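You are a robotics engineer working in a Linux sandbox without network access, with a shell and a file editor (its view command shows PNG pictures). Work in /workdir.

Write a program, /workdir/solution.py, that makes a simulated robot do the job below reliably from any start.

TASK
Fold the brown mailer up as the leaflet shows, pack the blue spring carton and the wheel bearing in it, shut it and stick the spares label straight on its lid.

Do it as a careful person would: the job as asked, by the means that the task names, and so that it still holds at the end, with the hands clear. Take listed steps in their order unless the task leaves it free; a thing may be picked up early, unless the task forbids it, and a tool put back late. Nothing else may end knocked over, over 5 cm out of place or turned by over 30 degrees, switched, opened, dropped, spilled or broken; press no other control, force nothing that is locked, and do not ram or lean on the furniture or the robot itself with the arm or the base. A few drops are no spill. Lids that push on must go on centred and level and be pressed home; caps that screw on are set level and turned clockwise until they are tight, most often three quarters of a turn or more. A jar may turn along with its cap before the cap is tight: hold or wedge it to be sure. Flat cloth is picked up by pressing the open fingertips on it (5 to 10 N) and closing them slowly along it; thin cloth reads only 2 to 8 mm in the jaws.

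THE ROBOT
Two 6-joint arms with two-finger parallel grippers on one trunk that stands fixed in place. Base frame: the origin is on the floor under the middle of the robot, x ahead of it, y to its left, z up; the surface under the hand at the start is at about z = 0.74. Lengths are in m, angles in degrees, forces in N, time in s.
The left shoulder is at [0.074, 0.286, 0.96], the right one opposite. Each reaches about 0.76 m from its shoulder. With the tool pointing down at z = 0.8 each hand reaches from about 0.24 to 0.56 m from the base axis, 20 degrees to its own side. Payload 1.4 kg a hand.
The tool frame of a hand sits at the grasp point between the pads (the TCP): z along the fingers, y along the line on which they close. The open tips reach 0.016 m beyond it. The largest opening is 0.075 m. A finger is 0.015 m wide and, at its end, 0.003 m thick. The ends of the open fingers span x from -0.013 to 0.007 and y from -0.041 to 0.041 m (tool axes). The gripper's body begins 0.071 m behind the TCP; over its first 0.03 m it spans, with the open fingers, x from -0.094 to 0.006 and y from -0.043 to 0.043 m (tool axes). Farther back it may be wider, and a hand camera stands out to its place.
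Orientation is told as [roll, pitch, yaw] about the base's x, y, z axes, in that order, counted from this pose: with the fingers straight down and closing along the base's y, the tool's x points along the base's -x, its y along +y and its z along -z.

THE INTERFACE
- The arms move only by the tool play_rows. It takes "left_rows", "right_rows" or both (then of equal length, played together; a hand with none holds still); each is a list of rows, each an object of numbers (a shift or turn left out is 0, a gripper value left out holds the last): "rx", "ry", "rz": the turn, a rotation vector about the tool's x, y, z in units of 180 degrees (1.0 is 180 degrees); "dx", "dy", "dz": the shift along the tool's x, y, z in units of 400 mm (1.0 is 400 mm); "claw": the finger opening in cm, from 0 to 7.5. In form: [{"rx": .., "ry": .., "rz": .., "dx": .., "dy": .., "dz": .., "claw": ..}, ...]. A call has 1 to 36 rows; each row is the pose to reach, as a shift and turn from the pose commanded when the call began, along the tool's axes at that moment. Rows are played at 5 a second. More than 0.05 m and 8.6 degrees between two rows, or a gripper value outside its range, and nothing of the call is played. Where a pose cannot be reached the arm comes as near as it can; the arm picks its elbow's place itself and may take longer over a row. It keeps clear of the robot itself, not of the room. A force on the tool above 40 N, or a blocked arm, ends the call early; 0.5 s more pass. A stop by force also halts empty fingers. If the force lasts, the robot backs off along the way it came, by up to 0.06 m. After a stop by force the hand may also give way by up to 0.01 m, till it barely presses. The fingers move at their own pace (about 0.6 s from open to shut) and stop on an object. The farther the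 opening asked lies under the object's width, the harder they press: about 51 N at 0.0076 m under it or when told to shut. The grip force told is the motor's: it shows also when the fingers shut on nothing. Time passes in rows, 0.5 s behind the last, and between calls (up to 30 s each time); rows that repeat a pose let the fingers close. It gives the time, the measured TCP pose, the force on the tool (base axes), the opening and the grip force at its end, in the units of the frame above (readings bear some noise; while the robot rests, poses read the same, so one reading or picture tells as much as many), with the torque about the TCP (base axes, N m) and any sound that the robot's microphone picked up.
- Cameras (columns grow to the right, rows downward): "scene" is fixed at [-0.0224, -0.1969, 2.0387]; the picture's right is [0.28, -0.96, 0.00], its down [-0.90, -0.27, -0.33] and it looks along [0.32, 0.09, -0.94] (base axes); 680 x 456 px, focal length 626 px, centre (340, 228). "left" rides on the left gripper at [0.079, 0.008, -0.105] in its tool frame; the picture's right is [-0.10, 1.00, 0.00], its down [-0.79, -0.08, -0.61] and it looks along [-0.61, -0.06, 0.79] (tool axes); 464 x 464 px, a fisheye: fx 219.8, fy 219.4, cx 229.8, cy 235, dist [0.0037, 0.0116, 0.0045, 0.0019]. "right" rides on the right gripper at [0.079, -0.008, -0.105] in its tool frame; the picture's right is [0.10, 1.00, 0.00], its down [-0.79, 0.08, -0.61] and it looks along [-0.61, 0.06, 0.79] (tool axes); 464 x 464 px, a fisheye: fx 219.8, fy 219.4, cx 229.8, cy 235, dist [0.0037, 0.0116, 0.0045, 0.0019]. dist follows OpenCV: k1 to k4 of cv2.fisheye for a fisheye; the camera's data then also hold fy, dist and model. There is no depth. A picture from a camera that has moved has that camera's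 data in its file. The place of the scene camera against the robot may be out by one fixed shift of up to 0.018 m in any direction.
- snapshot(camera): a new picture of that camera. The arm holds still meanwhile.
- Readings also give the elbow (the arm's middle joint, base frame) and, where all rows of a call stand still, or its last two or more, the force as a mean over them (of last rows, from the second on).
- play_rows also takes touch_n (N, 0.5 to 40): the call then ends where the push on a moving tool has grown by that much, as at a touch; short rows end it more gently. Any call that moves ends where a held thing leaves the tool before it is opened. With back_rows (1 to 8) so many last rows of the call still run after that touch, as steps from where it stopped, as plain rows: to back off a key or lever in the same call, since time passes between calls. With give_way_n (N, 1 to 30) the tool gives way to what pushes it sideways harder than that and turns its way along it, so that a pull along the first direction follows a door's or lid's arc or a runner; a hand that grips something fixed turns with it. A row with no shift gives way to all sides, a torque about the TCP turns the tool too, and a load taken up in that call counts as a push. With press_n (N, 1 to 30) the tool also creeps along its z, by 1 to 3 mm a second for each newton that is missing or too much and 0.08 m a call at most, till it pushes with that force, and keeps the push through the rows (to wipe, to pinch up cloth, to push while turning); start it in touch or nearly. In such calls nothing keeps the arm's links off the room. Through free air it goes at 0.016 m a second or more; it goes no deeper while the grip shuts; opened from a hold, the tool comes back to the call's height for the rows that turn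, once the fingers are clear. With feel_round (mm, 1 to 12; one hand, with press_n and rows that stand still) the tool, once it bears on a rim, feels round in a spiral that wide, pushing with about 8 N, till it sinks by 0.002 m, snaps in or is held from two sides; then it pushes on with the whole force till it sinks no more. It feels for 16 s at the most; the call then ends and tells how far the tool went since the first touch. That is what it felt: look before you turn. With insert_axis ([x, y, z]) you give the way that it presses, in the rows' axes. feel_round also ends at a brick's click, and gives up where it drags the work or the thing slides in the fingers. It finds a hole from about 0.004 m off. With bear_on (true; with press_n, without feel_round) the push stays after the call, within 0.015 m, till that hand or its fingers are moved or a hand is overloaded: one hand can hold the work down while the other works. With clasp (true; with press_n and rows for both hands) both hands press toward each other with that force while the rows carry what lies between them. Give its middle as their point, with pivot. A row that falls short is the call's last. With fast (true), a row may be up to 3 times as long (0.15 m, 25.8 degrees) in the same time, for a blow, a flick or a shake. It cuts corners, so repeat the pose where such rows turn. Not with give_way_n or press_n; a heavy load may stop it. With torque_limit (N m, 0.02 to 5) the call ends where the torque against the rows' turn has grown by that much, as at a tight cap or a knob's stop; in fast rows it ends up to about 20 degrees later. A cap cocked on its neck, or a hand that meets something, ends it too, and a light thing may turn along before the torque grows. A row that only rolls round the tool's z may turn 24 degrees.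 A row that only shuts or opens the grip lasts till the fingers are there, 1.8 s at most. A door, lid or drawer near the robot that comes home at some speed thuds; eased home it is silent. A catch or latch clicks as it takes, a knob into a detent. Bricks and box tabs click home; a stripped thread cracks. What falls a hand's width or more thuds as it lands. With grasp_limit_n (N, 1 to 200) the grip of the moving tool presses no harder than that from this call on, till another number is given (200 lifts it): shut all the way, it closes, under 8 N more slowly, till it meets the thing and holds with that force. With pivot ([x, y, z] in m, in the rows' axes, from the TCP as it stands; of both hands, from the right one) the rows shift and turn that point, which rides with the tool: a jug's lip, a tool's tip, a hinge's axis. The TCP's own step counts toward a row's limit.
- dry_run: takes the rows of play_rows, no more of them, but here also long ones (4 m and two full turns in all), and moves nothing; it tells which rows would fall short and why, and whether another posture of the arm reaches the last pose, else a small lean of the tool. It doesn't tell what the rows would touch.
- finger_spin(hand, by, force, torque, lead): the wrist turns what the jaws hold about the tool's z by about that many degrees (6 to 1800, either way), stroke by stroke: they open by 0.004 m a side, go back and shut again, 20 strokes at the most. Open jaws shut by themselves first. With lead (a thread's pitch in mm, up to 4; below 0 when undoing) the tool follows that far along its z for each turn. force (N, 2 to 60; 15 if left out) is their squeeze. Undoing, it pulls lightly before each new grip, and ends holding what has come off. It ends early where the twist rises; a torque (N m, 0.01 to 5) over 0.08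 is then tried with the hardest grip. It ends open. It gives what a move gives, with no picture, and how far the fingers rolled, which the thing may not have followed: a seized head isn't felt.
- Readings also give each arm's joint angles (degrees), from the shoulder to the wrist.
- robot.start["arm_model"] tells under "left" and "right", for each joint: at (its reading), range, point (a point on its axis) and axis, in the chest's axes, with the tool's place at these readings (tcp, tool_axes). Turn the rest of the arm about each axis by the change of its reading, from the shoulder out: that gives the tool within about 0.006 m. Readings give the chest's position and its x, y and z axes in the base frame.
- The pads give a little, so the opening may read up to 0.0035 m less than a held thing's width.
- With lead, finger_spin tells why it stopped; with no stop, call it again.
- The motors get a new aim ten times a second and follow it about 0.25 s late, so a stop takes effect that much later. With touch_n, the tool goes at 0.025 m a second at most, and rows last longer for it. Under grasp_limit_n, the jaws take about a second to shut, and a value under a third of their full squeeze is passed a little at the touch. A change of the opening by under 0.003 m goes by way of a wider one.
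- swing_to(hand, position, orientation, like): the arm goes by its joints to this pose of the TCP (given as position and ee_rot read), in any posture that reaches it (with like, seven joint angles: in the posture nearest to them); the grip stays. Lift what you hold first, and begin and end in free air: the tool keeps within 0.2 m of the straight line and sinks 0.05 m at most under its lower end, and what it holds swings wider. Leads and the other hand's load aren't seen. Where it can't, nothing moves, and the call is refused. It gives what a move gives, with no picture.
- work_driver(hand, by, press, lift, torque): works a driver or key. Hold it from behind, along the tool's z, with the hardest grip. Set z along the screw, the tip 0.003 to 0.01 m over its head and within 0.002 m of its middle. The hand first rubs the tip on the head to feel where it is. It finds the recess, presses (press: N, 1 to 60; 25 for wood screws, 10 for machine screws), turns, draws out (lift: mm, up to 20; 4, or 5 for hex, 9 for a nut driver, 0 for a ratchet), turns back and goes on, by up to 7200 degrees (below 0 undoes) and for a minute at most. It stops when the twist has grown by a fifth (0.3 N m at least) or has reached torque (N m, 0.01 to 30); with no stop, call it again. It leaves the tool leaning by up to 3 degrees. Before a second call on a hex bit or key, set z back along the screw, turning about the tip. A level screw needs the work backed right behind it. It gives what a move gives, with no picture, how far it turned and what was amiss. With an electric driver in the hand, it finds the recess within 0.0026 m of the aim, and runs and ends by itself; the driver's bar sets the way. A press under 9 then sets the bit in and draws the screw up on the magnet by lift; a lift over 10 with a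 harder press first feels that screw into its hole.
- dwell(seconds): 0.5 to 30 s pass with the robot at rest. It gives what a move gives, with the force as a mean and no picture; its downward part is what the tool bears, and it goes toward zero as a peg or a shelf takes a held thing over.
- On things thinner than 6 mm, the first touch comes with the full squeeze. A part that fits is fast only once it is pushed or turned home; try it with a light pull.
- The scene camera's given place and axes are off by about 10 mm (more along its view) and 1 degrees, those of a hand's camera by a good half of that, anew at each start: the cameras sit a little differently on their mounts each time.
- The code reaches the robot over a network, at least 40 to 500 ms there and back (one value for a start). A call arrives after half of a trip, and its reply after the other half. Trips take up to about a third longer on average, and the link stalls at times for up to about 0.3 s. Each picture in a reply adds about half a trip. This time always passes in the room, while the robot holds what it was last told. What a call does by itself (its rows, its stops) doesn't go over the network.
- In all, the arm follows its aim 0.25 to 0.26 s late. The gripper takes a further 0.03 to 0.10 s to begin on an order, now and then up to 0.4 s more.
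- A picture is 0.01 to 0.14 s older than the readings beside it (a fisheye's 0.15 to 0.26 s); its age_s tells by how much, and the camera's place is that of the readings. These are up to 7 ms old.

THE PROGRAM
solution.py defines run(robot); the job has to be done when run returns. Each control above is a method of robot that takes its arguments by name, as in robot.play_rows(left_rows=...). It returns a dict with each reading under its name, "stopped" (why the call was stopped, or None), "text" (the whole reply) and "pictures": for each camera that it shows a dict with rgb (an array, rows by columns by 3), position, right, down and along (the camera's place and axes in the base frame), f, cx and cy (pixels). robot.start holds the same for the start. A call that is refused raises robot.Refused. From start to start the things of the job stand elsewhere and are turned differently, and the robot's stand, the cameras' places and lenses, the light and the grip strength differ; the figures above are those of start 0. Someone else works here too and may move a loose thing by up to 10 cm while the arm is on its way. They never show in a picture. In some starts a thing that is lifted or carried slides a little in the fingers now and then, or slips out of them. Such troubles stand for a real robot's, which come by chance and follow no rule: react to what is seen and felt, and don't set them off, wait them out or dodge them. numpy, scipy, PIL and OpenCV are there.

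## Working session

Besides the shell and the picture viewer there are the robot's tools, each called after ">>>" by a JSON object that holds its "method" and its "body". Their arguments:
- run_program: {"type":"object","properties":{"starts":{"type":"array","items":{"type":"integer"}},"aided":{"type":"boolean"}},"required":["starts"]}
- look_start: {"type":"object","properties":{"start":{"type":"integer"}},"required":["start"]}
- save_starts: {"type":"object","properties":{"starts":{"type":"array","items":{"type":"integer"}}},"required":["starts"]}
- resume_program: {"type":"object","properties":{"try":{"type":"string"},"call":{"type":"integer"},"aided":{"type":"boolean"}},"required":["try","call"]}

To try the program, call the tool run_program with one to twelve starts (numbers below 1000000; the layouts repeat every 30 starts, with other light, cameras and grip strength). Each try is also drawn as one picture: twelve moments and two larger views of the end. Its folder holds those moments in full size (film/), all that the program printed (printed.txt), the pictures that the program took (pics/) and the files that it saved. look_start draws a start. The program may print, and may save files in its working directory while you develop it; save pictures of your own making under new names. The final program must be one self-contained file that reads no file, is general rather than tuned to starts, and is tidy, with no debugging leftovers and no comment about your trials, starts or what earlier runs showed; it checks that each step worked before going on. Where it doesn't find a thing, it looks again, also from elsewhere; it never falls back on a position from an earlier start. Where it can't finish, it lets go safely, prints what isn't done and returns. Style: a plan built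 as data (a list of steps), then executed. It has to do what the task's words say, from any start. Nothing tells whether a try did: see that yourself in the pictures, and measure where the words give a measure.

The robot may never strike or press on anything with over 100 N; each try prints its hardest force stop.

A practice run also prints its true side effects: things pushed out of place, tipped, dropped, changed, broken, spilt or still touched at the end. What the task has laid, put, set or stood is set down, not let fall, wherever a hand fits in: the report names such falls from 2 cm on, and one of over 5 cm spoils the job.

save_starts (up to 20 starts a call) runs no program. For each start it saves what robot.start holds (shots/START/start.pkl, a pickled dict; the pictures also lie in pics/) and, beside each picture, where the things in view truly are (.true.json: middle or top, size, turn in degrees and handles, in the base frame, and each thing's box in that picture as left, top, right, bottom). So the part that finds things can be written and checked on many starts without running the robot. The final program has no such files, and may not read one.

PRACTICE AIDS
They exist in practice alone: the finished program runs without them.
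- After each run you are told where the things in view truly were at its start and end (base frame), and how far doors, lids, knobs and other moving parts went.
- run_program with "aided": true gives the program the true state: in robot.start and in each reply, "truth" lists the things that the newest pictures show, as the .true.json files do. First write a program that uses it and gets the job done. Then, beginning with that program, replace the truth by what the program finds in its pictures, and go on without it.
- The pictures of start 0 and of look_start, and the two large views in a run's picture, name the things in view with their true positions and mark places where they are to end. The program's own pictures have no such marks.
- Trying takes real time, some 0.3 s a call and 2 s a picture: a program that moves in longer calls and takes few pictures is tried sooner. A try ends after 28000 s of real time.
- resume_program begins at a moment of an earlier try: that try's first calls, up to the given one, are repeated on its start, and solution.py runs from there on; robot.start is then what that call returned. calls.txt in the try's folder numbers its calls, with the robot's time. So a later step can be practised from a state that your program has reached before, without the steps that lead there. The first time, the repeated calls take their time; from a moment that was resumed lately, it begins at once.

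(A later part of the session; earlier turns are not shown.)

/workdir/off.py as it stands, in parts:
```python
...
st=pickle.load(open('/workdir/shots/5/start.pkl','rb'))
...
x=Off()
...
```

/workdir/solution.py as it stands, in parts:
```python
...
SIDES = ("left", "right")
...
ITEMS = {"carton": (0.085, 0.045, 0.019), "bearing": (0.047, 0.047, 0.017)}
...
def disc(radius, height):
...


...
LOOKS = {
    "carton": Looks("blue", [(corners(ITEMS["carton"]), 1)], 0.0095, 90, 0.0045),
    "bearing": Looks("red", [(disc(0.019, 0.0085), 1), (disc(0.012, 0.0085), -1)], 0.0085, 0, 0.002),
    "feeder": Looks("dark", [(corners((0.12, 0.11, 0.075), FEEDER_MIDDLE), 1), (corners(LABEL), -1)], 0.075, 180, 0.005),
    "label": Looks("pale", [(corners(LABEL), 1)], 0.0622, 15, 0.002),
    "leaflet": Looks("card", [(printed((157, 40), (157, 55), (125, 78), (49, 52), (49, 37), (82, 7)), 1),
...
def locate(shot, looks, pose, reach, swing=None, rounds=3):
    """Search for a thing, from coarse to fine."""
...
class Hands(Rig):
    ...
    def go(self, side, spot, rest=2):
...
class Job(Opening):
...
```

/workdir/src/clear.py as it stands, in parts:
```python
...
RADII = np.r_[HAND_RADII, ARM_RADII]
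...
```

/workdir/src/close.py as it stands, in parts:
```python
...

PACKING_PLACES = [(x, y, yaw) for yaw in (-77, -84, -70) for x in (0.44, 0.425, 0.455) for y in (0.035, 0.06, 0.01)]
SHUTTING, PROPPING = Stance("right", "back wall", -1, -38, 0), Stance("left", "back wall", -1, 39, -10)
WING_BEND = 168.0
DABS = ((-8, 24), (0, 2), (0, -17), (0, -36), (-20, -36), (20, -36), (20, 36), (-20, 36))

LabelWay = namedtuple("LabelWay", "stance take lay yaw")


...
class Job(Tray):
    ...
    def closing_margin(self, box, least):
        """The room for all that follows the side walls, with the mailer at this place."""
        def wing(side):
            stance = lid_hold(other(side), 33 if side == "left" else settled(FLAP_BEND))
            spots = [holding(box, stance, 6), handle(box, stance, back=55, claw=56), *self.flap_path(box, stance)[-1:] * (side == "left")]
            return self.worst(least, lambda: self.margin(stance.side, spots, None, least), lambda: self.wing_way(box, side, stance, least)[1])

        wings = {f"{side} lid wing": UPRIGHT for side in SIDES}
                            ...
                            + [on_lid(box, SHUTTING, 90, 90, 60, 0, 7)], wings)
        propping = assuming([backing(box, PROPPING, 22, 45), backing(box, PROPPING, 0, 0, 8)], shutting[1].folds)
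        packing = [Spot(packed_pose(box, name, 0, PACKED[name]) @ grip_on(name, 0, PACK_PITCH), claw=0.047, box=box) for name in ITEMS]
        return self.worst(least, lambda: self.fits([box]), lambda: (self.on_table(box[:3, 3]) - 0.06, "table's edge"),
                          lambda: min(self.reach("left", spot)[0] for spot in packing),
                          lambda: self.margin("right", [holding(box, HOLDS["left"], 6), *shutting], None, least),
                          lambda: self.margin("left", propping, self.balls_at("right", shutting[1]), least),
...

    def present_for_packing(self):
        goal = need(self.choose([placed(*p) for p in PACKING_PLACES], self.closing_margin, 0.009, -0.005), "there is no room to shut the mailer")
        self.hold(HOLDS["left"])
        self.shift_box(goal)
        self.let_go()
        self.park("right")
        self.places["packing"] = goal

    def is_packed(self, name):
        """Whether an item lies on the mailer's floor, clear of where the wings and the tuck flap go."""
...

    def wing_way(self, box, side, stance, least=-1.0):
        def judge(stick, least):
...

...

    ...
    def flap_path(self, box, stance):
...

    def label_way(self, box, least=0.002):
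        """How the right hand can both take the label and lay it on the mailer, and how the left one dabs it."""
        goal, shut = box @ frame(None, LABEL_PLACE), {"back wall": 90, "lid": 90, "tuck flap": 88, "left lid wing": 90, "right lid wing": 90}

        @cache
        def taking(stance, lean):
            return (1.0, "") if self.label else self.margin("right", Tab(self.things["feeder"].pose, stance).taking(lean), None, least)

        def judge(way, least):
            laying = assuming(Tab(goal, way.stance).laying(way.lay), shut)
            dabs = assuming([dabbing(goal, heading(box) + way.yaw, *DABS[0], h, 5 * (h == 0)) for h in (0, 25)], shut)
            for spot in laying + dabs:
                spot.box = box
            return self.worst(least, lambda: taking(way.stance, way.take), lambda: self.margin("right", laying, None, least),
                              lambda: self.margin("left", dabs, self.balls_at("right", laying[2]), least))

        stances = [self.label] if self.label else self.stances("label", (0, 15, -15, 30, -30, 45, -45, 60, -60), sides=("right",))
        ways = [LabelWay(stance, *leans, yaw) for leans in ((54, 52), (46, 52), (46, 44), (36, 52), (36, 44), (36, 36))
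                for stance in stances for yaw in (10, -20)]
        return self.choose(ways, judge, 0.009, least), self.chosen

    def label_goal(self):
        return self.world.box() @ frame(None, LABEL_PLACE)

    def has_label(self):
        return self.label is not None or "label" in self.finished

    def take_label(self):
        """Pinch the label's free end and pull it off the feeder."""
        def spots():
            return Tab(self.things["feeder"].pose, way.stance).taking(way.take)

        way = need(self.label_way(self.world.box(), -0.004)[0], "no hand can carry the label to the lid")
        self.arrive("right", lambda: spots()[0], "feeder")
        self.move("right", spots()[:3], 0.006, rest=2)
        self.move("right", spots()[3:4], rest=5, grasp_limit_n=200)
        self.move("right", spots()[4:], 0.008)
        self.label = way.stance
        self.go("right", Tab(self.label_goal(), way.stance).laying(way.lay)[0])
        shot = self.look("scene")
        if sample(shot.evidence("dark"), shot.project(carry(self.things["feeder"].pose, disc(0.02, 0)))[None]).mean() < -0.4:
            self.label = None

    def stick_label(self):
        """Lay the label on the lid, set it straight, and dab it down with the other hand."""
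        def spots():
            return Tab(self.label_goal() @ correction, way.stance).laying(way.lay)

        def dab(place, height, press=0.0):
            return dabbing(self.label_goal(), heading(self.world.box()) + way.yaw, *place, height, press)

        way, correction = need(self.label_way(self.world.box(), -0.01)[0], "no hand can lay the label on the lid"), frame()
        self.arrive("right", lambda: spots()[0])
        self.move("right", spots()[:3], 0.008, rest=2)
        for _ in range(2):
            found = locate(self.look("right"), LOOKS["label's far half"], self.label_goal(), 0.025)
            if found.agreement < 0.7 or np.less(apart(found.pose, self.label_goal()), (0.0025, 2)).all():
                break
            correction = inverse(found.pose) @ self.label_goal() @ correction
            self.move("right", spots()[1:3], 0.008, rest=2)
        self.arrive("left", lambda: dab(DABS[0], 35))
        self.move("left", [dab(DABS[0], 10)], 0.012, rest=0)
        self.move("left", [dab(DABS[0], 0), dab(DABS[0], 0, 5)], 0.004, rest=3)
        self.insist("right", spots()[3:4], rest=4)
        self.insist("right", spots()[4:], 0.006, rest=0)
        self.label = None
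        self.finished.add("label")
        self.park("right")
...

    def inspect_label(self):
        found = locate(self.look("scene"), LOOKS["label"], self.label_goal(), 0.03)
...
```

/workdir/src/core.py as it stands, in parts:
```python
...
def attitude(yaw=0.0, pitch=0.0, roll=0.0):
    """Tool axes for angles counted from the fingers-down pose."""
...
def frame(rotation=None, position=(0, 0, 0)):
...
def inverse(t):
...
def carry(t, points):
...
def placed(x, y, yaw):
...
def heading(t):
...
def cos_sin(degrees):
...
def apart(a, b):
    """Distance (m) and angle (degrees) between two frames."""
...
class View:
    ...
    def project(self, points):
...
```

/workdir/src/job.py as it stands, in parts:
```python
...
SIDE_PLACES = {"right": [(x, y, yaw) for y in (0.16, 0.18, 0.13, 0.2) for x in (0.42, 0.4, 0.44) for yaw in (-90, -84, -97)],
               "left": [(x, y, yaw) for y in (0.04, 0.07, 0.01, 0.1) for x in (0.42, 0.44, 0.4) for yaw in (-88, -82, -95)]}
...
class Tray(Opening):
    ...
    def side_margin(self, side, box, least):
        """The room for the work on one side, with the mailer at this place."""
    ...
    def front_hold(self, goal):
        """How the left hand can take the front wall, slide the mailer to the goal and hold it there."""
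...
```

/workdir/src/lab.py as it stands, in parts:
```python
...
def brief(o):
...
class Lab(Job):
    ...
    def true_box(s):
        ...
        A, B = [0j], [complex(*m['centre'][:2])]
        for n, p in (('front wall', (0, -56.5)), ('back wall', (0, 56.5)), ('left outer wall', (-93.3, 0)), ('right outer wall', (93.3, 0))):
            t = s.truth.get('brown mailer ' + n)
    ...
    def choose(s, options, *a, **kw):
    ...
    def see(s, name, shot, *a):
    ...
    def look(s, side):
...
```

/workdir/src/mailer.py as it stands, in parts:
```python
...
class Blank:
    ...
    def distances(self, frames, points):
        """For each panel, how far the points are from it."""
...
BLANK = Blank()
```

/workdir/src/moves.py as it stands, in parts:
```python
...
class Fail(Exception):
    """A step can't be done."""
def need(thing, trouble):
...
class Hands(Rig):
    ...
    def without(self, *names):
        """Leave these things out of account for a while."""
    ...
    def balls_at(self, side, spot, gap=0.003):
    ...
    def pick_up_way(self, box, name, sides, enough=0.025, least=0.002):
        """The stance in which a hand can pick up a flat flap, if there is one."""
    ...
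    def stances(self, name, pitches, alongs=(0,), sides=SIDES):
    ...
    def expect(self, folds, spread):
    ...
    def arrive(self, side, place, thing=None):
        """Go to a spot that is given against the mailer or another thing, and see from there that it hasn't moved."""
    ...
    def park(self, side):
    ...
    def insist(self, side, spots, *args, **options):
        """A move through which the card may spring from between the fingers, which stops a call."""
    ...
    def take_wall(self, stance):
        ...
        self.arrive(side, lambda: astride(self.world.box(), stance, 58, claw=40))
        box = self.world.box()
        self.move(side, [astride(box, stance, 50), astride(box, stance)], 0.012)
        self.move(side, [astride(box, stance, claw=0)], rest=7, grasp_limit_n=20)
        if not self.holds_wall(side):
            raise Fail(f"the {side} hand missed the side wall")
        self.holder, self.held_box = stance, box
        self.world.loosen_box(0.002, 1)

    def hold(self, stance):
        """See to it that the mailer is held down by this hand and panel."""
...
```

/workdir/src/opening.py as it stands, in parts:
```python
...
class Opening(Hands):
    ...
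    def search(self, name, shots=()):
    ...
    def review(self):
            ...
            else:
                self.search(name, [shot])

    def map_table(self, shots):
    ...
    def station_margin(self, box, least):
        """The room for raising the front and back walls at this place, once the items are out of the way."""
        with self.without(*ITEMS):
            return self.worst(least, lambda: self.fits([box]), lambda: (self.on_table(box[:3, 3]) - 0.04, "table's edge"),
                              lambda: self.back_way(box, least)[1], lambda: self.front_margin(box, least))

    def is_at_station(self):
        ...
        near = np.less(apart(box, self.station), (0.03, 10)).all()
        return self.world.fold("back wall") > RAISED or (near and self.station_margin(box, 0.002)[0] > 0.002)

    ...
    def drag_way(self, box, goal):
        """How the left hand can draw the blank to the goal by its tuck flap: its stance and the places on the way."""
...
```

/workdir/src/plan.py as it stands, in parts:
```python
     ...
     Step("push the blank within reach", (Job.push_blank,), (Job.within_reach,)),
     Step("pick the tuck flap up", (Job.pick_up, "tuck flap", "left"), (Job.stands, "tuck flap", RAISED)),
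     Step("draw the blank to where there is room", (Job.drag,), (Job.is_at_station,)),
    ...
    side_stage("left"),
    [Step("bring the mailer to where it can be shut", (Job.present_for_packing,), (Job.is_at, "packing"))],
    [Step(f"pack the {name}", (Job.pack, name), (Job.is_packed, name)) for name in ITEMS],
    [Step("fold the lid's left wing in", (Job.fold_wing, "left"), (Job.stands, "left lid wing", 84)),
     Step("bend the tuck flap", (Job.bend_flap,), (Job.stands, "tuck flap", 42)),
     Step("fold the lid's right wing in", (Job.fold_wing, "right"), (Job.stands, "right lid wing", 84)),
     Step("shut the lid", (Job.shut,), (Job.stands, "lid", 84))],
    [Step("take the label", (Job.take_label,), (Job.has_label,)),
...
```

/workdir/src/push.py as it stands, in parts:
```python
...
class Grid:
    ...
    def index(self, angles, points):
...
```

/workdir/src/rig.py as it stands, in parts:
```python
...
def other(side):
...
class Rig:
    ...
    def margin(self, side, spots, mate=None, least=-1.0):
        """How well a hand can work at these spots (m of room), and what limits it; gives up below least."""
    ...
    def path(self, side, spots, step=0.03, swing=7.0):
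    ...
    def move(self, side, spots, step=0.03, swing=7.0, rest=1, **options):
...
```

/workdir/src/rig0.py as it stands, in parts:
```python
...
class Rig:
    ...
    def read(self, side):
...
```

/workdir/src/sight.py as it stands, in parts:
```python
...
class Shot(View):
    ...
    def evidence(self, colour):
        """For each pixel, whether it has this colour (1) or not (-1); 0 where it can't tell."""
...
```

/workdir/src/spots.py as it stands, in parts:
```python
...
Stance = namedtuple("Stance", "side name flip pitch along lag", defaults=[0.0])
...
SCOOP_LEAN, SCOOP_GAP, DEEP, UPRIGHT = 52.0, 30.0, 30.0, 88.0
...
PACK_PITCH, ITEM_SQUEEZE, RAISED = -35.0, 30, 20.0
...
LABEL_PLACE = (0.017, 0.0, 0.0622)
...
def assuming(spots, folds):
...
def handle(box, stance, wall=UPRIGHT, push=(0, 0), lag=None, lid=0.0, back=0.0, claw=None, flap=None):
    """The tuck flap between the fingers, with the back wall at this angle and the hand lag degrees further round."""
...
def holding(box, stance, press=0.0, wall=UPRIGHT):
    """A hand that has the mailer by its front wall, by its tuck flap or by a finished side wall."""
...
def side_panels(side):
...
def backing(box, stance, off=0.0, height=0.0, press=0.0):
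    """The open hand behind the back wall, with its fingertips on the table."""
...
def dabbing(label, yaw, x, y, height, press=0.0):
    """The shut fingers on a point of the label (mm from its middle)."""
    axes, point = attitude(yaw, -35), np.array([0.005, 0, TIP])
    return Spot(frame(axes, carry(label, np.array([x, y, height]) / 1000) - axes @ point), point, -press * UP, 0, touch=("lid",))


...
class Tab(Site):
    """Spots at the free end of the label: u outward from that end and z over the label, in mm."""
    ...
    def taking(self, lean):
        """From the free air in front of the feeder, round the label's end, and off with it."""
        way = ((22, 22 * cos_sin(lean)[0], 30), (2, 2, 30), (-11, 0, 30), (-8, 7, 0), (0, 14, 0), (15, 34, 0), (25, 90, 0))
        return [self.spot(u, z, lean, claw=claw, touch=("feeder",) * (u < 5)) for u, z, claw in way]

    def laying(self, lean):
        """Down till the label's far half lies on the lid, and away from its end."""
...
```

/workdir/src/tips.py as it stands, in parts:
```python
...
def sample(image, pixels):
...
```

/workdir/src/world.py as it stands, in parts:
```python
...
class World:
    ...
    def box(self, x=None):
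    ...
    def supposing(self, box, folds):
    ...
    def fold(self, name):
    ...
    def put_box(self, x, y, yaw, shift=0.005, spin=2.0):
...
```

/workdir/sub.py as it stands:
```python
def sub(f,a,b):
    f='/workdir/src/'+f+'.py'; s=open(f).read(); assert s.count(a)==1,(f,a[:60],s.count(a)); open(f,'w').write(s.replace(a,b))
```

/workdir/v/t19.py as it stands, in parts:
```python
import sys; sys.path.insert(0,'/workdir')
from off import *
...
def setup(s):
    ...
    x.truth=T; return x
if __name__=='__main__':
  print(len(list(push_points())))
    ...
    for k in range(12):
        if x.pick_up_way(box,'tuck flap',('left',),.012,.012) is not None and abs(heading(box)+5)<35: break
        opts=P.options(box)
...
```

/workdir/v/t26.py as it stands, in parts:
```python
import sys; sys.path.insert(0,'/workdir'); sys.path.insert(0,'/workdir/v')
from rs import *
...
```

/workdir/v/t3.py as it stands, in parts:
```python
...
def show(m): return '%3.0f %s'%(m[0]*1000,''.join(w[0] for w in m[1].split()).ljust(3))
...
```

```bash
cd /workdir && python - <<'E'
from sub import sub
sub('opening','''        box = self.world.box()
        flat = self.world.fold("tuck flap") < RAISED
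        if flat and self.pick_up_way(box, "tuck flap", ("left",), 0.012, 0.01) is None:
            return False
        return self.is_at_station() or self.drag_way(box, self.station) is not None
''','''        box = self.world.box()
        if not self.has_handle() and self.pick_up_way(box, "tuck flap", ("left",), 0.012, 0.01) is None:
            return False
        return self.is_at_station() or self.drag_way(box, self.station) is not None

    def has_handle(self):
        """Whether the tuck flap stands far enough off the table to be taken."""
        return self.world.fold("tuck flap") >= RAISED or self.world.fold("back wall") >= 12
''')
sub('opening','''self.world.fold("back wall") > RAISED or (near''','''self.world.fold("back wall") >= 12 or (near''')
sub('opening','''            else:
                self.search(name, [shot])''','''            elif name not in self.finished:
                self.search(name, [shot])''')
sub('close','''    def wing_way(self''','''    def inspect_contents(self):
        """See from above that both items lie in the mailer; from then on they go with it."""
        self.park("left")
        shot = self.look("scene")
        for name in ITEMS:
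            self.see(name, shot)
            if not self.is_packed(name):
                raise Fail(f"the {name} isn't in the mailer")
        self.finished.update(ITEMS)
        self.things = {name: thing for name, thing in self.things.items() if name not in ITEMS}

    def wing_way(self''')
sub('close','''        goal = need(self.choose([placed(*p) for p in PACKING_PLACES], self.closing_margin, 0.009, -0.005), "there is no room to shut the mailer")
''','''        with self.without(*ITEMS):
            goal = need(self.choose([placed(*p) for p in PACKING_PLACES], self.closing_margin, 0.009, -0.005),
                        "there is no room to shut the mailer")
''')
sub('plan','''(Job.stands, "tuck flap", RAISED)),''','''(Job.has_handle,)),''')
sub('plan','''    [Step("bring the mailer to where it can be shut", (Job.present_for_packing,), (Job.is_at, "packing"))],
    [Step(f"pack the {name}", (Job.pack, name), (Job.is_packed, name)) for name in ITEMS],
    [Step("fold the lid's left wing in"''','''    [PRESENT,
     *(Step(f"pack the {name}", (Job.pack, name), (Job.is_packed, name)) for name in ITEMS),
     Step("see that both lie in the mailer", (Job.inspect_contents,), (Job.is_finished, "carton"))],
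    [PRESENT,
     Step("fold the lid's left wing in"''')
sub('plan','''"right lid wing", 84)),
     Step("shut the lid", (Job.shut,), (Job.stands, "lid", 84))],''','''"right lid wing", 84))],
    [Step("shut the lid", (Job.shut,), (Job.stands, "lid", 84))],''')
sub('plan','''for name in ITEMS]

''','''for name in ITEMS]
PRESENT = Step("bring the mailer to where it can be shut", (Job.present_for_packing,), (Job.is_at, "packing"))

''')
E
cat > v/t30.py <<'E'
import sys; sys.path.insert(0,'/workdir'); sys.path.insert(0,'/workdir/v')
from t19 import *
def done(x):
    x.expect({'front wall':87,'back wall':87,'tuck flap':32},1)
    for k in SIDES: x.expect(dict(zip(side_panels(k),(90,81,98,90,90))),1)
if __name__=='__main__':
  for s in map(int,sys.argv[1:]):
    x=setup(s); t0=time.time(); o=[]
    x.expect({'front wall':87,'back wall':82,'tuck flap':33},1); x.world.put_box(.4,.14,-20)
    for side in ('right','left'):
        g=x.choose([placed(*p) for p in SIDE_PLACES[side]], lambda b,l:x.side_margin(side,b,l),.0105,-.02); o+=[brief(g),show(x.chosen)]
        if side=='right':
            try: st=x.front_hold(g); o+=[st[3:5],show(x.chosen)]
            except Fail: o+=['NOFRONT']
        x.expect(dict(zip(side_panels(side),(90,81,98,90,90))),1)
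    done(x)
    g=x.choose([placed(*p) for p in PACKING_PLACES],x.closing_margin,.009,-.03); o+=[brief(g),x.chosen[1],show(x.chosen)]
    if g is not None: w,m=x.label_way(g,-.03); o+=[w.stance[2:4],w[1:],show(m)]
    print(s,'%.0fs'%(time.time()-t0),brief(x.things['feeder'].pose),*o,flush=True)
E
(timeout 550 python v/t30.py $(seq 0 14) > v/o1.txt 2>&1 &) ; timeout 550 python v/t30.py $(seq 15 29) > v/o2.txt 2>&1; sleep 20; cat v/o1.txt v/o2.txt
```

```text
0 2s (0.43 -0.41 -70) (0.42 0.16 -90)  12 rlw (-25, -55)  16 t   (0.42 0.04 -88)  12 llw (0.42 0.04 -84) left lid wing   0 llw (-1, 30) (54, 52, -20)   9 oa 
1 3s (0.56 -0.28 -59) (0.42 0.16 -90)  12 rlw (-25, -55)  16 t   (0.42 0.04 -88)  12 llw (0.42 0.04 -84) left lid wing   0 llw (-1, 30) (54, 52, -20)   9 oa 
2 3s (0.58 -0.40 -110) (0.42 0.16 -90)  12 rlw (-25, -55)  16 t   (0.42 0.04 -88)  12 llw (0.42 0.04 -84) left lid wing   0 llw (-1, 30) (54, 52, -20)   9 oa 
3 2s (0.47 -0.31 -59) (0.42 0.16 -90)  12 rlw (-25, -55)  16 t   (0.42 0.04 -88)  12 llw (0.44 0.01 -84) left lid wing   0 llw (-1, 15) (54, 52, -20)   9 oa 
4 2s (0.38 -0.36 -53) (0.42 0.16 -90)  12 rlw (-25, -55)  16 t   (0.42 0.04 -88)  12 llw (0.44 0.01 -84) left lid wing   0 llw (-1, 15) (54, 52, -20)   9 oa 
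5 13s (0.41 -0.23 -107) (0.42 0.20 -90)  12 rlw (-25, -55)  16 t   (0.42 0.04 -88)  12 llw (0.44 0.01 -84) left lid wing   0 llw (1, -15) (36, 52, -20)   4 oa 
6 2s (0.39 -0.39 -65) (0.42 0.16 -90)  12 rlw (-25, -55)  16 t   (0.42 0.04 -88)  12 llw (0.42 0.01 -84) left lid wing   0 llw (-1, 15) (54, 52, -20)   9 oa 
7 2s (0.49 -0.37 -75) (0.42 0.16 -90)  12 rlw (-25, -55)  16 t   (0.42 0.04 -88)  12 llw (0.42 0.01 -84) left lid wing   0 llw (-1, 15) (54, 52, -20)   9 oa 
8 3s (0.56 -0.33 -93) (0.42 0.16 -90)  12 rlw (-25, -55)  16 t   (0.42 0.04 -88)  12 llw (0.44 0.01 -84) left lid wing   0 llw (-1, 15) (54, 52, -20)   9 oa 
9 9s (0.29 -0.42 -98) (0.42 0.16 -90)  12 rlw (-25, -55)  16 t   (0.42 0.04 -88)  12 llw (0.46 0.01 -77) other arm -15 oa  (1, 45) (46, 52, -20) -15 oa 
10 3s (0.56 -0.42 -81) (0.42 0.16 -90)  12 rlw (-25, -55)  16 t   (0.42 0.04 -88)  12 llw (0.42 0.04 -84) left lid wing  -0 llw (-1, 30) (54, 52, -20)   9 oa 
11 3s (0.52 -0.23 -58) (0.42 0.16 -90)  12 rlw (-25, -55)  16 t   (0.42 0.04 -88)  12 llw (0.44 0.01 -84) left lid wing   0 llw (-1, 15) (54, 52, -20)   9 oa 
12 3s (0.58 -0.24 -82) (0.42 0.16 -90)  12 rlw (-25, -55)  16 t   (0.42 0.04 -88)  12 llw (0.42 0.04 -84) left lid wing  -0 llw (-1, 30) (54, 52, -20)   9 oa 
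13 2s (0.38 -0.40 -92) (0.42 0.16 -90)  12 rlw (-25, -55)  16 t   (0.42 0.04 -88)  12 llw (0.42 0.04 -84) left lid wing  -0 llw (-1, 30) (54, 52, -20)   9 oa 
14 9s (0.35 -0.35 -118) (0.42 0.16 -90)  12 rlw (-25, -55)  16 t   (0.42 0.04 -88)  12 llw (0.42 0.04 -84) left lid wing  -0 llw (1, 15) (54, 52, -20)   0 oa 
15 3s (0.52 -0.36 -66) (0.42 0.16 -90)  12 rlw (-25, -55)  16 t   (0.42 0.04 -88)  12 llw (0.42 0.04 -84) left lid wing   0 llw (-1, 30) (54, 52, -20)   9 oa 
16 6s (0.38 -0.37 -108) (0.42 0.16 -90)  12 rlw (-25, -55)  16 t   (0.42 0.04 -88)  12 llw (0.42 0.04 -84) left lid wing   0 llw (-1, 30) (36, 52, -20)   9 oa 
17 9s (0.32 -0.32 -96) (0.42 0.16 -90)  12 rlw (-25, -55)  16 t   (0.42 0.04 -88)  12 llw (0.42 0.04 -84) left lid wing   0 llw (-1, 60) (36, 36, -20)   6 rwt
18 9s (0.42 -0.21 -93) (0.42 0.20 -97)   8 t   (-25, -55)  16 t   (0.42 0.04 -88)  12 llw (0.42 0.04 -84) left lid wing  -0 llw (-1, 30) (36, 52, -20)   9 oa 
19 3s (0.55 -0.45 -101) (0.42 0.16 -90)  12 rlw (-25, -55)  16 t   (0.42 0.04 -88)  12 llw (0.42 0.04 -84) left lid wing   0 llw (-1, 30) (54, 52, -20)   9 oa 
20 6s (0.48 -0.23 -106) (0.42 0.16 -90)  12 rlw (-25, -55)  16 t   (0.42 0.04 -88)  12 llw (0.42 0.04 -84) left lid wing   0 llw (-1, 30) (36, 52, -20)   9 oa 
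21 4s (0.49 -0.33 -109) (0.42 0.16 -90)  12 rlw (-25, -55)  16 t   (0.42 0.04 -88)  12 llw (0.42 0.01 -84) left lid wing   0 llw (-1, 30) (54, 52, -20)   9 oa 
22 3s (0.50 -0.16 -80) (0.40 0.18 -84)  12 rlw (-25, -55)  16 t   (0.42 0.04 -88)  12 llw (0.42 0.01 -84) left lid wing   0 llw (-1, 15) (54, 52, -20)   9 oa 
23 2s (0.35 -0.27 -73) (0.42 0.18 -84)  12 rlw (-25, -55)  16 t   (0.42 0.04 -88)  12 llw (0.42 0.04 -84) left lid wing   0 llw (-1, 30) (54, 52, -20)   9 oa 
24 6s (0.48 -0.43 -51) (0.42 0.16 -90)  12 rlw (-25, -55)  16 t   (0.42 0.04 -88)  12 llw (0.44 0.01 -84) left lid wing   0 llw (-1, 15) (46, 52, -20)   6 j4 
25 2s (0.46 -0.33 -58) (0.42 0.16 -90)  12 rlw (-25, -55)  16 t   (0.42 0.04 -88)  12 llw (0.42 0.04 -84) left lid wing   0 llw (-1, 30) (54, 52, -20)   9 oa 
26 10s (0.40 -0.39 -125) (0.42 0.16 -90)  12 rlw (-25, -55)  16 t   (0.42 0.04 -88)  12 llw (0.44 0.01 -84) left lid wing   0 llw (-1, 45) (36, 52, -20)   9 oa 
27 3s (0.64 -0.20 -68) (0.42 0.16 -90)  12 rlw (-25, -55)  16 t   (0.42 0.04 -88)  12 llw (0.42 0.04 -84) left lid wing  -0 llw (-1, 30) (54, 52, -20)   9 oa 
28 2s (0.62 -0.20 -113) (0.42 0.16 -90)  12 rlw (-25, -55)  16 t   (0.42 0.04 -88)  12 llw (0.44 0.01 -84) left lid wing   0 llw (-1, 15) (54, 52, -20)   9 oa 
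29 5s (0.44 -0.38 -115) (0.42 0.16 -90)  12 rlw (-25, -55)  16 t   (0.42 0.04 -88)  12 llw (0.42 0.04 -84) left lid wing  -0 llw (-1, 30) (36, 52, -20)   9 oa 
```

```bash
cd /workdir && python - <<'E'
from sub import sub
sub('close','''            spots = [holding(box, stance, 6), handle(box, stance, back=55, claw=56), *self.flap_path(box, stance)[-1:] * (side == "left")]
''','''            spots = [holding(box, stance, 6), handle(box, stance, back=55, claw=56)]
            spots = spots + self.flap_path(box, stance)[-1:] if side == "left" else assuming(spots, {"left lid wing": UPRIGHT})
''')
E
cat > v/t31.py <<'E'
import sys; sys.path.insert(0,'/workdir'); sys.path.insert(0,'/workdir/v')
from t30 import *
x=setup(0); done(x); del x.things['feeder']; del x.things['leaflet']; x.label_way=lambda b,l:(None,(1,''))
for yaw in (-100,-92,-84,-77,-70,-63):
    for X in (.41,.43,.45,.47):
        print(yaw,X,*[show(x.closing_margin(placed(X,y,yaw),-1)) for y in (-.04,-.015,.01,.035,.06,.085)])
for s in (9,14,5):
    x=setup(s); done(x); print('layout',s)
    for st in x.stances("label",(0,15,-15,30,-30,45,-45,60,-60,75),sides=("right",)):
        t=max((x.margin('right',Tab(x.things['feeder'].pose,st).taking(l)),l) for l in (54,46,36,28))
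        if t[0][0]<0.002: continue
        o=[]
        for yaw in (-92,-77,-65):
          box=placed(.44,.02,yaw); x.world.put_box(.44,.02,yaw); x.expect({'lid':90,'tuck flap':88,'back wall':90,'left lid wing':90,'right lid wing':90},1); goal=box@frame(None,LABEL_PLACE)
          best=[]
          for lay in (52,44,36):
            la=Tab(goal,st).laying(lay); m=x.margin('right',la)
            for dy in (10,-20,-45,40,70,100):
                d=x.margin('left',[dabbing(goal,yaw+dy,-8,24,h,5*(h==0)) for h in (0,25)],x.balls_at('right',la[2])); best.append((min(m,d),lay,dy))
          b=max(best); o+=[show(b[0]),b[1:]]
        print(' ',st[2:4],show(t[0]),t[1],'|',*o)
E
python v/t31.py
```

```text
-100 0.41 -11 j4   -9 j4   -8 j4   -8 j6  -13 j6  -18 j6 
-100 0.43  -7 fs   -7 fs   -7 fs   -7 fs  -12 j6  -16 j6 
-100 0.45 -12 l   -12 bw   -8 bw   -7 fs  -10 j6  -15 j6 
-100 0.47 -12 liw -10 liw  -8 liw  -9 l   -12 l   -13 j6 
-92 0.41   0 llw   0 llw   0 llw   0 llw   0 llw  -3 j6 
-92 0.43  -0 fs    0 llw   0 llw   0 llw   0 llw  -4 fs 
-92 0.45  -7 fs   -7 fs   -7 fs   -4 fs   -7 fs   -7 fs 
-92 0.47  -9 bw   -7 fs   -7 fs   -7 fs   -7 fs   -7 fs 
-84 0.41 -13 j6   -7 j6   -0 j6    0 llw   0 llw  -4 fs 
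-84 0.43 -11 j6   -5 j6    0 llw   0 llw  -7 fs   -7 fs 
-84 0.45  -9 j6   -4 j6   -4 fs   -7 fs   -7 fs   -7 fs 
-84 0.47  -8 j6   -7 fs   -7 fs   -7 fs   -7 fs   -7 fs 
-77 0.41 -27 j6  -21 j6  -15 j6   -8 j6   -6 fs   -7 fs 
-77 0.43 -25 j6  -19 j6  -13 j6   -7 fs   -7 fs   -7 fs 
-77 0.45 -24 j6  -18 j6  -12 j6   -7 fs   -7 fs   -7 fs 
-77 0.47 -22 j6  -16 j6  -10 j6   -7 fs   -7 fs   -7 fs 
-70 0.41 -41 j6  -35 j6  -29 j6  -22 j6  -15 j6   -7 j6 
-70 0.43 -39 j6  -34 j6  -27 j6  -21 j6  -14 j6   -7 fs 
-70 0.45 -38 j6  -32 j6  -26 j6  -20 j6  -13 j6   -7 fs 
-70 0.47 -36 j6  -31 j6  -25 j6  -19 j6  -12 j6   -7 fs 
-63 0.41 -55 j6  -49 j6  -43 j6  -36 j6  -29 j6  -21 j6 
-63 0.43 -53 j6  -47 j6  -41 j6  -35 j6  -28 j6  -21 j6 
-63 0.45 -52 j6  -46 j6  -40 j6  -34 j6  -27 j6  -20 j6 
-63 0.47 -50 j6  -45 j6  -39 j6  -33 j6  -26 j6  -20 j6 
layout 9
  (1, 60)  10 t   36 | -91 j4  (36, 100) -75 j4  (36, 100) -43 j4  (52, 100)
  (1, 75)   2 t   46 | -117 j4  (36, 100) -109 j4  (36, 100) -97 j4  (36, 100)
layout 14
  (1, 0)  18 j3  28 |  -1 oa  (52, -20)   6 oa  (52, -45)   6 oa  (52, -45)
  (1, 15)  23 f   46 |   1 oa  (52, -20)   2 oa  (52, -45)   1 oa  (52, -45)
  (1, 30)  23 f   54 |  -7 j4  (52, -20)   1 oa  (52, -45)  -1 oa  (52, -45)
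  (1, 45)  22 f   54 | -62 j4  (36, 100) -13 j4  (52, -45)   0 fw  (52, -45)
  (-1, 45)   9 t   28 |   8 oa  (52, -20)  13 oa  (52, -45)  15 oa  (52, -45)
layout 5
  (1, 0)  24 f   46 |  -1 oa  (52, -20)   6 oa  (52, -45)   6 oa  (52, -45)
  (1, 15)  24 f   54 |   1 oa  (52, -20)   2 oa  (52, -45)   1 oa  (52, -45)
  (-1, 15)   8 j3  28 |  -7 j6  (52, 40)  14 oa  (52, -45)  15 oa  (52, -45)
  (1, -15)  20 f   28 |   4 oa  (52, -20)  13 oa  (52, -45)  13 oa  (52, -45)
  (1, 30)  23 f   54 |  -7 oa  (52, -20)   1 oa  (52, -45)  -1 oa  (52, -45)
  (-1, 30)   3 j3  28 |   8 j6  (52, -20)  14 oa  (52, -45)  13 f   (36, -45)
  (1, -30)  13 j3  28 |   9 oa  (52, -20)  14 oa  (52, -45)  15 oa  (52, -45)
  (1, 45)   6 j4  46 | -62 j4  (36, 100) -13 j4  (52, -45)   0 fw  (52, -45)
  (-1, 45)   7 j3  28 |   8 oa  (52, -20)  13 oa  (52, -45)  11 f   (52, -20)
  (-1, 60)  13 f   36 |   5 rwt (44, -20)   5 f   (36, 10)   6 rwt (36, 40)
```

```bash
cd /workdir && cat > v/t32.py <<'E'
import sys; sys.path.insert(0,'/workdir'); sys.path.insert(0,'/workdir/v')
from t30 import *
x=setup(0); done(x); del x.things['feeder']; del x.things['leaflet']; x.label_way=lambda b,l:(None,(1,''))
def worst(least,*tests):
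    r=[t() for t in tests]
    if len(r)>2: print('   ',*[show(k) for k in r[2:-1]],'  wings',*[show(k) for k in W]); W.clear()
    else: W.extend(r)
    return min(r)
W=[]; x.worst=worst
print('pack shut prop wingL wingR | holdR sweepL holdL sweepR')
for yaw in (-92,-84,-77,-70):
    for X,y in ((.42,.0),(.42,.04),(.44,.02),(.42,.08)):
        print(yaw,X,y,end=''); x.closing_margin(placed(X,y,yaw),-1)
E
python v/t32.py
```

```text
pack shut prop wingL wingR | holdR sweepL holdL sweepR
-92 0.42 0.0    107 j5   21 fw    0 llw   7 j4   18 tf    wings   7 j4   18 tf   24 llw  18 tf 
-92 0.42 0.04     92 j3   21 fw    0 llw   9 j6   18 tf    wings   9 j6   18 tf   24 llw  18 tf 
-92 0.44 0.02    108 j3   17 fs    0 llw  15 j4   18 tf    wings  15 j4   18 tf   24 llw  18 tf 
-92 0.42 0.08     78 j3    6 fs    0 llw  -1 j6   18 tf    wings  -1 j6   18 tf   24 llw  18 tf 
-84 0.42 0.0    100 j5   21 fw   -2 j6   18 tf   18 tf    wings  19 j4   18 tf   23 j6   18 tf 
-84 0.42 0.04     95 j3    9 fs    0 llw  18 tf   18 tf    wings  19 rlw  18 tf   24 llw  18 tf 
-84 0.44 0.02    103 j5    1 fs    0 llw  18 tf   18 tf    wings  19 rlw  18 tf   24 llw  18 tf 
-84 0.42 0.08     81 j3   -7 fs    0 llw  16 j6   18 tf    wings  16 j6   18 tf   24 llw  18 tf 
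-77 0.42 0.0     91 fs   10 fs  -17 j6   18 tf   12 j6    wings  19 rlw  18 tf   12 j6   18 tf 
-77 0.42 0.04     98 j5   -5 fs   -6 j6   18 tf   18 tf    wings  19 rlw  18 tf   20 j6   18 tf 
-77 0.44 0.02     94 fs   -7 fs  -10 j6   18 tf   17 j6    wings  19 rlw  18 tf   17 j6   19 l  
-77 0.42 0.08     85 j3   -7 fs    0 llw  18 tf   18 tf    wings  19 rlw  18 tf   24 j3   18 tf 
-70 0.42 0.0     77 fs   -4 fs  -31 j6   18 tf    3 j6    wings  19 rlw  18 tf    3 j6   13 fs 
-70 0.42 0.04     93 j5   -7 fs  -20 j6   18 tf   10 j6    wings  19 rlw  18 tf   10 j6   17 row
-70 0.44 0.02     81 fs   -7 fs  -24 j6   18 tf   -4 fs    wings  19 rlw  18 tf    7 j6   -4 fs 
-70 0.42 0.08     89 j3   -7 fs   -8 j6   18 tf   12 j3    wings  19 rlw  18 tf   12 j3   17 row
```

```bash
cd /workdir && cat > v/t33.py <<'E'
import sys; sys.path.insert(0,'/workdir'); sys.path.insert(0,'/workdir/v')
from t30 import *
x=setup(9); done(x); print(x.things['feeder'].pose[:3,3], brief(x.things['wall'].pose))
box=placed(.42,.02,-86); x.world.put_box(.42,.02,-86)
st={'back wall':89,'lid':30,'tuck flap':74,'left lid wing':88,'right lid wing':88}
for sp in assuming([backing(box, PROPPING, 22, 45), backing(box, PROPPING, 0, 0, 8)],st):
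    c=x.balls_at('left',sp)[0]; d=BLANK.distances(x.world.supposing(box,st),c)[BLANK.index['left lid wing']]-RADII; k=d.argmin(); print(k,d[k],RADII[k],carry(inverse(box),c[k]),x.margin('left',[sp]))
for flip in (1,-1):
  for p in (-60,-45,-30,-15,0,15,30,45,60,75):
    s=Stance('right','label',flip,p,0); print(flip,p,*[show(x.margin('right',Tab(x.things['feeder'].pose,s).taking(l)[1:5])) for l in (70,54,46,36,28,18)],'|',*[show(x.margin('right',Tab(x.things['feeder'].pose,s).taking(l))) for l in (70,54,46,36,28,18)])
E
python v/t33.py
```

```text
[ 0.293 -0.425  0.815] (0.19 0.62 0)
36 0.02478393555050975 0.010625 [-0.076   0.0931  0.069 ] (np.float64(0.009134377753382097), 'joint 6')
49 -3.242391795538896e-05 0.012 [-0.0776  0.0727  0.0523] (np.float64(-3.242391795538896e-05), 'left lid wing')
1 -60 -76 t   -53 t   -69 j6  -95 j6  -115 j6  -138 j6  | -76 t   -53 t   -69 j6  -95 j6  -115 j6  -138 j6 
1 -45 -75 t   -76 j6  -101 j6  -129 j6  -148 j6  -83 j6  | -75 t   -76 j6  -101 j6  -129 j6  -148 j6  -93 j6 
1 -30 -63 j6  -126 j6  -149 j6  -85 j6  -67 j6  -48 j6  | -90 t   -126 j6  -149 j6  -153 j6  -82 j6  -60 j6 
1 -15 -134 j6  -70 j6  -52 j6  -35 j6  -24 j6  -12 j6  | -134 j6  -142 j6  -83 j6  -55 j6  -38 j6  -22 j6 
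1 0 -144 j4  -89 t   -75 t   -49 t   -24 t     5 j3  | -144 j4  -90 t   -85 t   -71 t   -50 t   -15 t  
1 15 -143 j4  -106 t   -75 t   -43 t   -19 j3   -0 j3  | -143 j4  -125 t   -107 t   -77 t   -50 t   -11 t  
1 30 -231 j4  -47 j3  -38 j3  -24 j3  -12 j3    4 j3  | -231 j4  -75 t   -59 t   -35 t   -14 j3    1 j3 
1 45 -26 j3  -17 j3  -11 j3   -1 j3    7 j3   13 f   | -36 t   -20 j3  -14 j3   -6 j3   -0 t    11 t  
1 60 -26 t     8 t    15 f    13 f     9 f     5 f   | -26 t     8 t    10 t    10 t     9 f     5 f  
1 75 -24 t     0 t     2 t     1 f    -2 f    -2 f   | -26 t     0 t     2 t     1 f    -2 f    -2 f  
-1 -60 -96 j6  -55 j6  -40 j6  -25 j6  -15 j6   -5 j6  | -146 j6  -99 j6  -70 j6  -45 j6  -29 j6  -14 j6 
-1 -45 -146 j4  -139 j4  -72 t   -41 t   -18 j3    0 j3  | -146 j4  -139 j4  -105 t   -75 t   -47 t    -9 t  
-1 -30 -132 j4  -98 t   -84 t   -59 t   -33 t     0 j3  | -132 j4  -98 t   -95 t   -81 t   -60 t   -26 t  
-1 -15 -236 j4  -58 t   -54 t   -40 t   -21 t     9 t   | -305 j4  -66 t   -65 t   -56 t   -42 t   -16 t  
-1 0 -64 t   -46 t   -35 t   -20 t    -3 t    17 f   | -84 t   -63 t   -52 t   -38 t   -24 t    -0 t  
-1 15 -50 t   -30 t   -24 t   -16 t   -11 t    -1 t   | -74 t   -52 t   -39 t   -23 t   -11 t    -1 t  
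-1 30 -68 t   -26 t   -18 t   -13 t    -7 t     3 t   | -68 t   -40 t   -32 t   -24 t   -19 t   -15 t  
-1 45 -53 t   -35 t   -25 t   -10 t    -2 t     5 t   | -67 t   -54 t   -38 t   -22 t   -16 t   -12 t  
-1 60 -26 t   -16 t   -11 t    -5 t     1 t     5 f   | -42 t   -35 t   -31 t   -22 t   -14 t   -10 t  
-1 75 -35 j4  -25 j4  -21 j4  -17 j4  -15 j4  -14 j4  | -44 j4  -36 j4  -33 j4  -29 j4  -27 j4  -26 j4 
```

```bash
cd /workdir && python - <<'E'
from sub import sub
sub('close','backing(box, PROPPING, 22, 45), backing(box, PROPPING, 0, 0, 8)], shutting','backing(box, PROPPING, 22, 45), backing(box, PROPPING, 14, 0, 8)], shutting')
sub('close','PACKING_PLACES = [(x, y, yaw) for yaw in (-77, -84, -70) for x in (0.44, 0.425, 0.455) for y in (0.035, 0.06, 0.01)]',
 'PACKING_PLACES = [(x, y, yaw) for y in (0.03, 0.01, 0.055) for x in (0.425, 0.41, 0.44) for yaw in (-87, -83, -91)]')
sub('spots','''        way = ((22, 22 * cos_sin(lean)[0], 30), (2, 2, 30), (-11, 0, 30), (-8, 7, 0), (0, 14, 0), (15, 34, 0), (25, 90, 0))
''','''        cos = cos_sin(lean)[0]
        way = ((22, 22 * cos, 30), (2, 2, 30), (-2.5 - 15 * cos, 0, 30), (-8, 7, 0), (0, 14, 0), (15, 34, 0), (25, 90, 0))
''')
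s=open('src/close.py').read()
a=s.index('    def label_way'); b=s.index('    def label_goal')
s=s[:a]+'''    def label_way(self, box, least=0.002):
        """How one hand can both take the label and lay it on the mailer, and how the other one dabs it."""
        def on_box(spots):
            for spot in spots:
                spot.box = box
            return assuming(spots, SHUT)

        @cache
        def taking(stance, lean):
            return (1.0, "") if self.label else self.margin(stance.side, Tab(self.things["feeder"].pose, stance).taking(lean), None, least)

        @cache
        def laying(stance, lean):
            return self.margin(stance.side, on_box(Tab(goal, stance).laying(lean)), None, least)

        def judge(way, least):
            side = way.stance.side
            dabs = on_box([dabbing(goal, way.yaw, *DABS[0], height, 5 * (height == 0)) for height in (0, 25)])
            return self.worst(least, lambda: taking(way.stance, way.take), lambda: laying(way.stance, way.lay), lambda: self.margin(
                other(side), dabs, self.balls_at(side, Tab(goal, way.stance).laying(way.lay)[2]), least))

        goal = box @ frame(None, LABEL_PLACE)
        stances = [self.label] if self.label else self.stances("label", (0, 15, -15, 30, -30, 45, -45, 60, -60), sides=SIDES[::-1])
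        ways = [LabelWay(stance, *leans, yaw) for leans in ((54, 52), (46, 52), (46, 44), (36, 52), (36, 44), (28, 52), (36, 36))
                for stance in stances for yaw in DAB_YAWS[stance.side]]
        return self.choose(ways, judge, 0.008, least), self.chosen

'''+s[b:]
a=s.index('    def take_label')
s=s[:a]+'''    def take_label(self):
        """Pinch the label's free end and pull it off the feeder."""
        def spots():
            return Tab(self.things["feeder"].pose, way.stance).taking(way.take)

        way = need(self.label_way(self.world.box(), -0.004)[0], "no hand can carry the label to the lid")
        side = way.stance.side
        self.park(other(side))
        self.arrive(side, lambda: spots()[0], "feeder")
        self.move(side, spots()[:3], 0.006, rest=2)
        self.move(side, spots()[3:4], rest=5, grasp_limit_n=200)
        self.move(side, spots()[4:], 0.008)
        self.label = way.stance
        self.go(side, Tab(self.label_goal(), way.stance).laying(way.lay)[0])
        shot = self.look("scene")
        if sample(shot.evidence("dark"), shot.project(carry(self.things["feeder"].pose, disc(0.02, 0)))[None]).mean() < -0.4:
            self.label = None

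    def stick_label(self):
        """Lay the label on the lid, set it straight, and dab it down with the other hand."""
        def spots():
            return Tab(self.label_goal() @ correction, way.stance).laying(way.lay)

        def dab(place, height, press=0.0):
            return dabbing(self.label_goal(), way.yaw, *place, height, press)

        way, correction = need(self.label_way(self.world.box(), -0.01)[0], "no hand can lay the label on the lid"), frame()
        side, mate = way.stance.side, other(way.stance.side)
        self.arrive(side, lambda: spots()[0])
        self.move(side, spots()[:3], 0.008, rest=2)
        for _ in range(2):
            found = locate(self.look(side), LOOKS["label's far half"], self.label_goal(), 0.025)
            if found.agreement < 0.7 or np.less(apart(found.pose, self.label_goal()), (0.0025, 2)).all():
                break
            correction = inverse(found.pose) @ self.label_goal() @ correction
            self.move(side, spots()[1:3], 0.008, rest=2)
        self.arrive(mate, lambda: dab(DABS[0], 35))
        self.move(mate, [dab(DABS[0], 10)], 0.012, rest=0)
        self.move(mate, [dab(DABS[0], 0), dab(DABS[0], 0, 5)], 0.004, rest=3)
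        self.insist(side, spots()[3:4], rest=4)
        self.insist(side, spots()[4:], 0.006, rest=0)
        self.label = None
        self.finished.add("label")
        self.park(side)
        for last, place in zip(DABS, DABS[1:]):
            self.move(mate, [dab(last, 0), dab(last, 12), dab(place, 14)], 0.012, rest=0)
            self.move(mate, [dab(place, 0), dab(place, 0, 5)], 0.005, rest=2)
        self.move(mate, [dab(DABS[-1], 0), dab(DABS[-1], 40)], 0.012)
        self.park(mate)

'''+s[s.index('    def inspect_label'):]
s=s.replace('''(20, 36), (-20, 36))
''','''(20, 36), (-20, 36))
DAB_YAWS = {"right": (-20, -45, 10), "left": (175, 150, 200)}
SHUT = {"back wall": 90, "lid": 90, "tuck flap": 88, "left lid wing": 90, "right lid wing": 90}
''')
open('src/close.py','w').write(s)
sub('spots','''    axes, point = attitude(yaw, -35), np.array''','''    axes, point = attitude(heading(label) + yaw, -35), np.array''')
E
sed -i 's/w.stance\[2:4\]/w.stance[0][0],w.stance[2:4]/; s/o+=\[brief(g),show(x.chosen)\]/pass/; s/o+=\[st\[3:5\],show(x.chosen)\]/pass/' v/t30.py
(timeout 550 python v/t30.py $(seq 0 14) > v/o1.txt 2>&1 &) ; timeout 550 python v/t30.py $(seq 15 29) > v/o2.txt 2>&1; sleep 25; cat v/o1.txt v/o2.txt
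```

```text
Traceback (most recent call last):
  File "/workdir/v/t30.py", line 17, in <module>
    g=x.choose([placed(*p) for p in PACKING_PLACES],x.closing_margin,.009,-.03); o+=[brief(g),x.chosen[1],show(x.chosen)]
  File "moves", line 25, in choose
  File "close", line 41, in closing_margin
  File "moves", line 38, in worst
  File "close", line 45, in <lambda>
  File "close", line 202, in label_way
  File "moves", line 25, in choose
  File "close", line 195, in judge
  File "moves", line 38, in worst
  File "close", line 195, in <lambda>
  File "close", line 186, in taking
  File "spots", line 255, in taking
TypeError: can't multiply sequence by non-int of type 'numpy.bool'
Traceback (most recent call last):
  File "/workdir/v/t30.py", line 17, in <module>
    g=x.choose([placed(*p) for p in PACKING_PLACES],x.closing_margin,.009,-.03); o+=[brief(g),x.chosen[1],show(x.chosen)]
  File "moves", line 25, in choose
  File "close", line 41, in closing_margin
  File "moves", line 38, in worst
  File "close", line 45, in <lambda>
  File "close", line 202, in label_way
  File "moves", line 25, in choose
  File "close", line 195, in judge
  File "moves", line 38, in worst
  File "close", line 195, in <lambda>
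  File "close", line 186, in taking
  File "spots", line 255, in taking
TypeError: can't multiply sequence by non-int of type 'numpy.bool'
```

```bash
cd /workdir && python - <<'E'
from sub import sub
sub('spots','touch=("feeder",) * (u < 5)) for u, z, claw in way]','touch=("feeder",) if u < 5 else None) for u, z, claw in way]')
sub('close','"left": (175, 150, 200)','"left": (195, 220, 165)')
E
(timeout 550 python v/t30.py $(seq 0 14) > v/o1.txt 2>&1 &) ; timeout 550 python v/t30.py $(seq 15 29) > v/o2.txt 2>&1; sleep 25; cat v/o1.txt v/o2.txt
```

```text
0 1s (0.43 -0.41 -70) (0.42 0.03 -87) other arm   9 oa  r (-1, 30) (54, 52, -20)   9 oa 
1 1s (0.56 -0.28 -59) (0.42 0.03 -87) other arm   9 oa  r (-1, 30) (54, 52, -20)   9 oa 
2 1s (0.58 -0.40 -110) (0.42 0.03 -87) joint 4   9 j4  r (1, -15) (54, 52, -45)   9 j4 
3 1s (0.47 -0.31 -59) (0.42 0.03 -87) other arm   9 oa  r (-1, 30) (54, 52, -20)   9 oa 
4 6s (0.38 -0.36 -53) (0.42 0.03 -87) joint 4   7 j4  r (-1, 30) (36, 52, -20)   7 j4 
5 4s (0.41 -0.23 -107) (0.42 0.03 -87) joint 4   9 j4  r (1, -15) (36, 52, -45)   9 j4 
6 0s (0.39 -0.39 -65) (0.42 0.03 -87) other arm   9 oa  r (-1, 30) (54, 52, -20)   9 oa 
7 1s (0.49 -0.37 -75) (0.42 0.03 -87) other arm   9 oa  r (-1, 30) (54, 52, -20)   9 oa 
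8 1s (0.56 -0.33 -93) (0.42 0.03 -87) joint 4   9 j4  r (1, -15) (54, 52, -45)   9 j4 
9 13s (0.29 -0.42 -98) (0.42 0.03 -87) full stretch  -6 fs  l (-1, -60) (28, 52, 195)  -6 fs 
10 1s (0.56 -0.42 -81) (0.42 0.03 -87) other arm   9 oa  r (-1, 30) (54, 52, -20)   9 oa 
11 1s (0.52 -0.23 -58) (0.42 0.03 -87) other arm   9 oa  r (-1, 30) (54, 52, -20)   9 oa 
12 1s (0.58 -0.24 -82) (0.42 0.03 -87) joint 4  10 j4  r (1, -15) (54, 52, -45)  10 j4 
13 1s (0.38 -0.40 -92) (0.42 0.03 -87) other arm   9 oa  r (-1, 30) (54, 52, -20)   9 oa 
14 5s (0.35 -0.35 -118) (0.42 0.01 -91) other arm   9 oa  l (-1, -60) (54, 52, 220)   9 oa 
15 1s (0.52 -0.36 -66) (0.42 0.03 -87) other arm   9 oa  r (-1, 30) (54, 52, -20)   9 oa 
16 2s (0.38 -0.37 -108) (0.42 0.01 -91) other arm   9 oa  l (-1, -45) (54, 52, 220)   9 oa 
17 5s (0.32 -0.32 -96) (0.42 0.01 -91) other arm   9 oa  l (-1, -60) (36, 52, 220)   9 oa 
18 3s (0.42 -0.21 -93) (0.42 0.01 -91) other arm   9 oa  l (-1, -15) (54, 52, 220)   9 oa 
19 1s (0.55 -0.45 -101) (0.42 0.03 -87) joint 4   9 j4  r (1, -15) (54, 52, -45)   9 j4 
20 1s (0.48 -0.23 -106) (0.42 0.03 -87) joint 4  10 j4  r (1, -15) (54, 52, -45)  10 j4 
21 1s (0.49 -0.33 -109) (0.42 0.03 -87) other arm   9 oa  r (-1, 30) (54, 52, -20)   9 oa 
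22 1s (0.50 -0.16 -80) (0.42 0.03 -87) joint 4   9 j4  r (1, -15) (54, 52, -45)   9 j4 
23 1s (0.35 -0.27 -73) (0.42 0.03 -87) other arm   9 oa  r (-1, 30) (54, 52, -20)   9 oa 
24 9s (0.48 -0.43 -51) (0.44 0.01 -87) joint 4   6 j4  r (-1, 15) (46, 52, -20)   6 j4 
25 1s (0.46 -0.33 -58) (0.42 0.03 -87) other arm   9 oa  r (-1, 30) (54, 52, -20)   9 oa 
26 4s (0.40 -0.39 -125) (0.42 0.01 -91) other arm   9 oa  l (-1, -45) (54, 52, 220)   9 oa 
27 1s (0.64 -0.20 -68) (0.42 0.03 -87) joint 4   9 j4  r (1, -15) (54, 52, -45)   9 j4 
28 1s (0.62 -0.20 -113) (0.42 0.03 -87) joint 4  10 j4  r (1, -15) (54, 52, -45)  10 j4 
29 2s (0.44 -0.38 -115) (0.42 0.03 -87) other arm   9 oa  r (-1, 45) (54, 52, -20)   9 oa 
```

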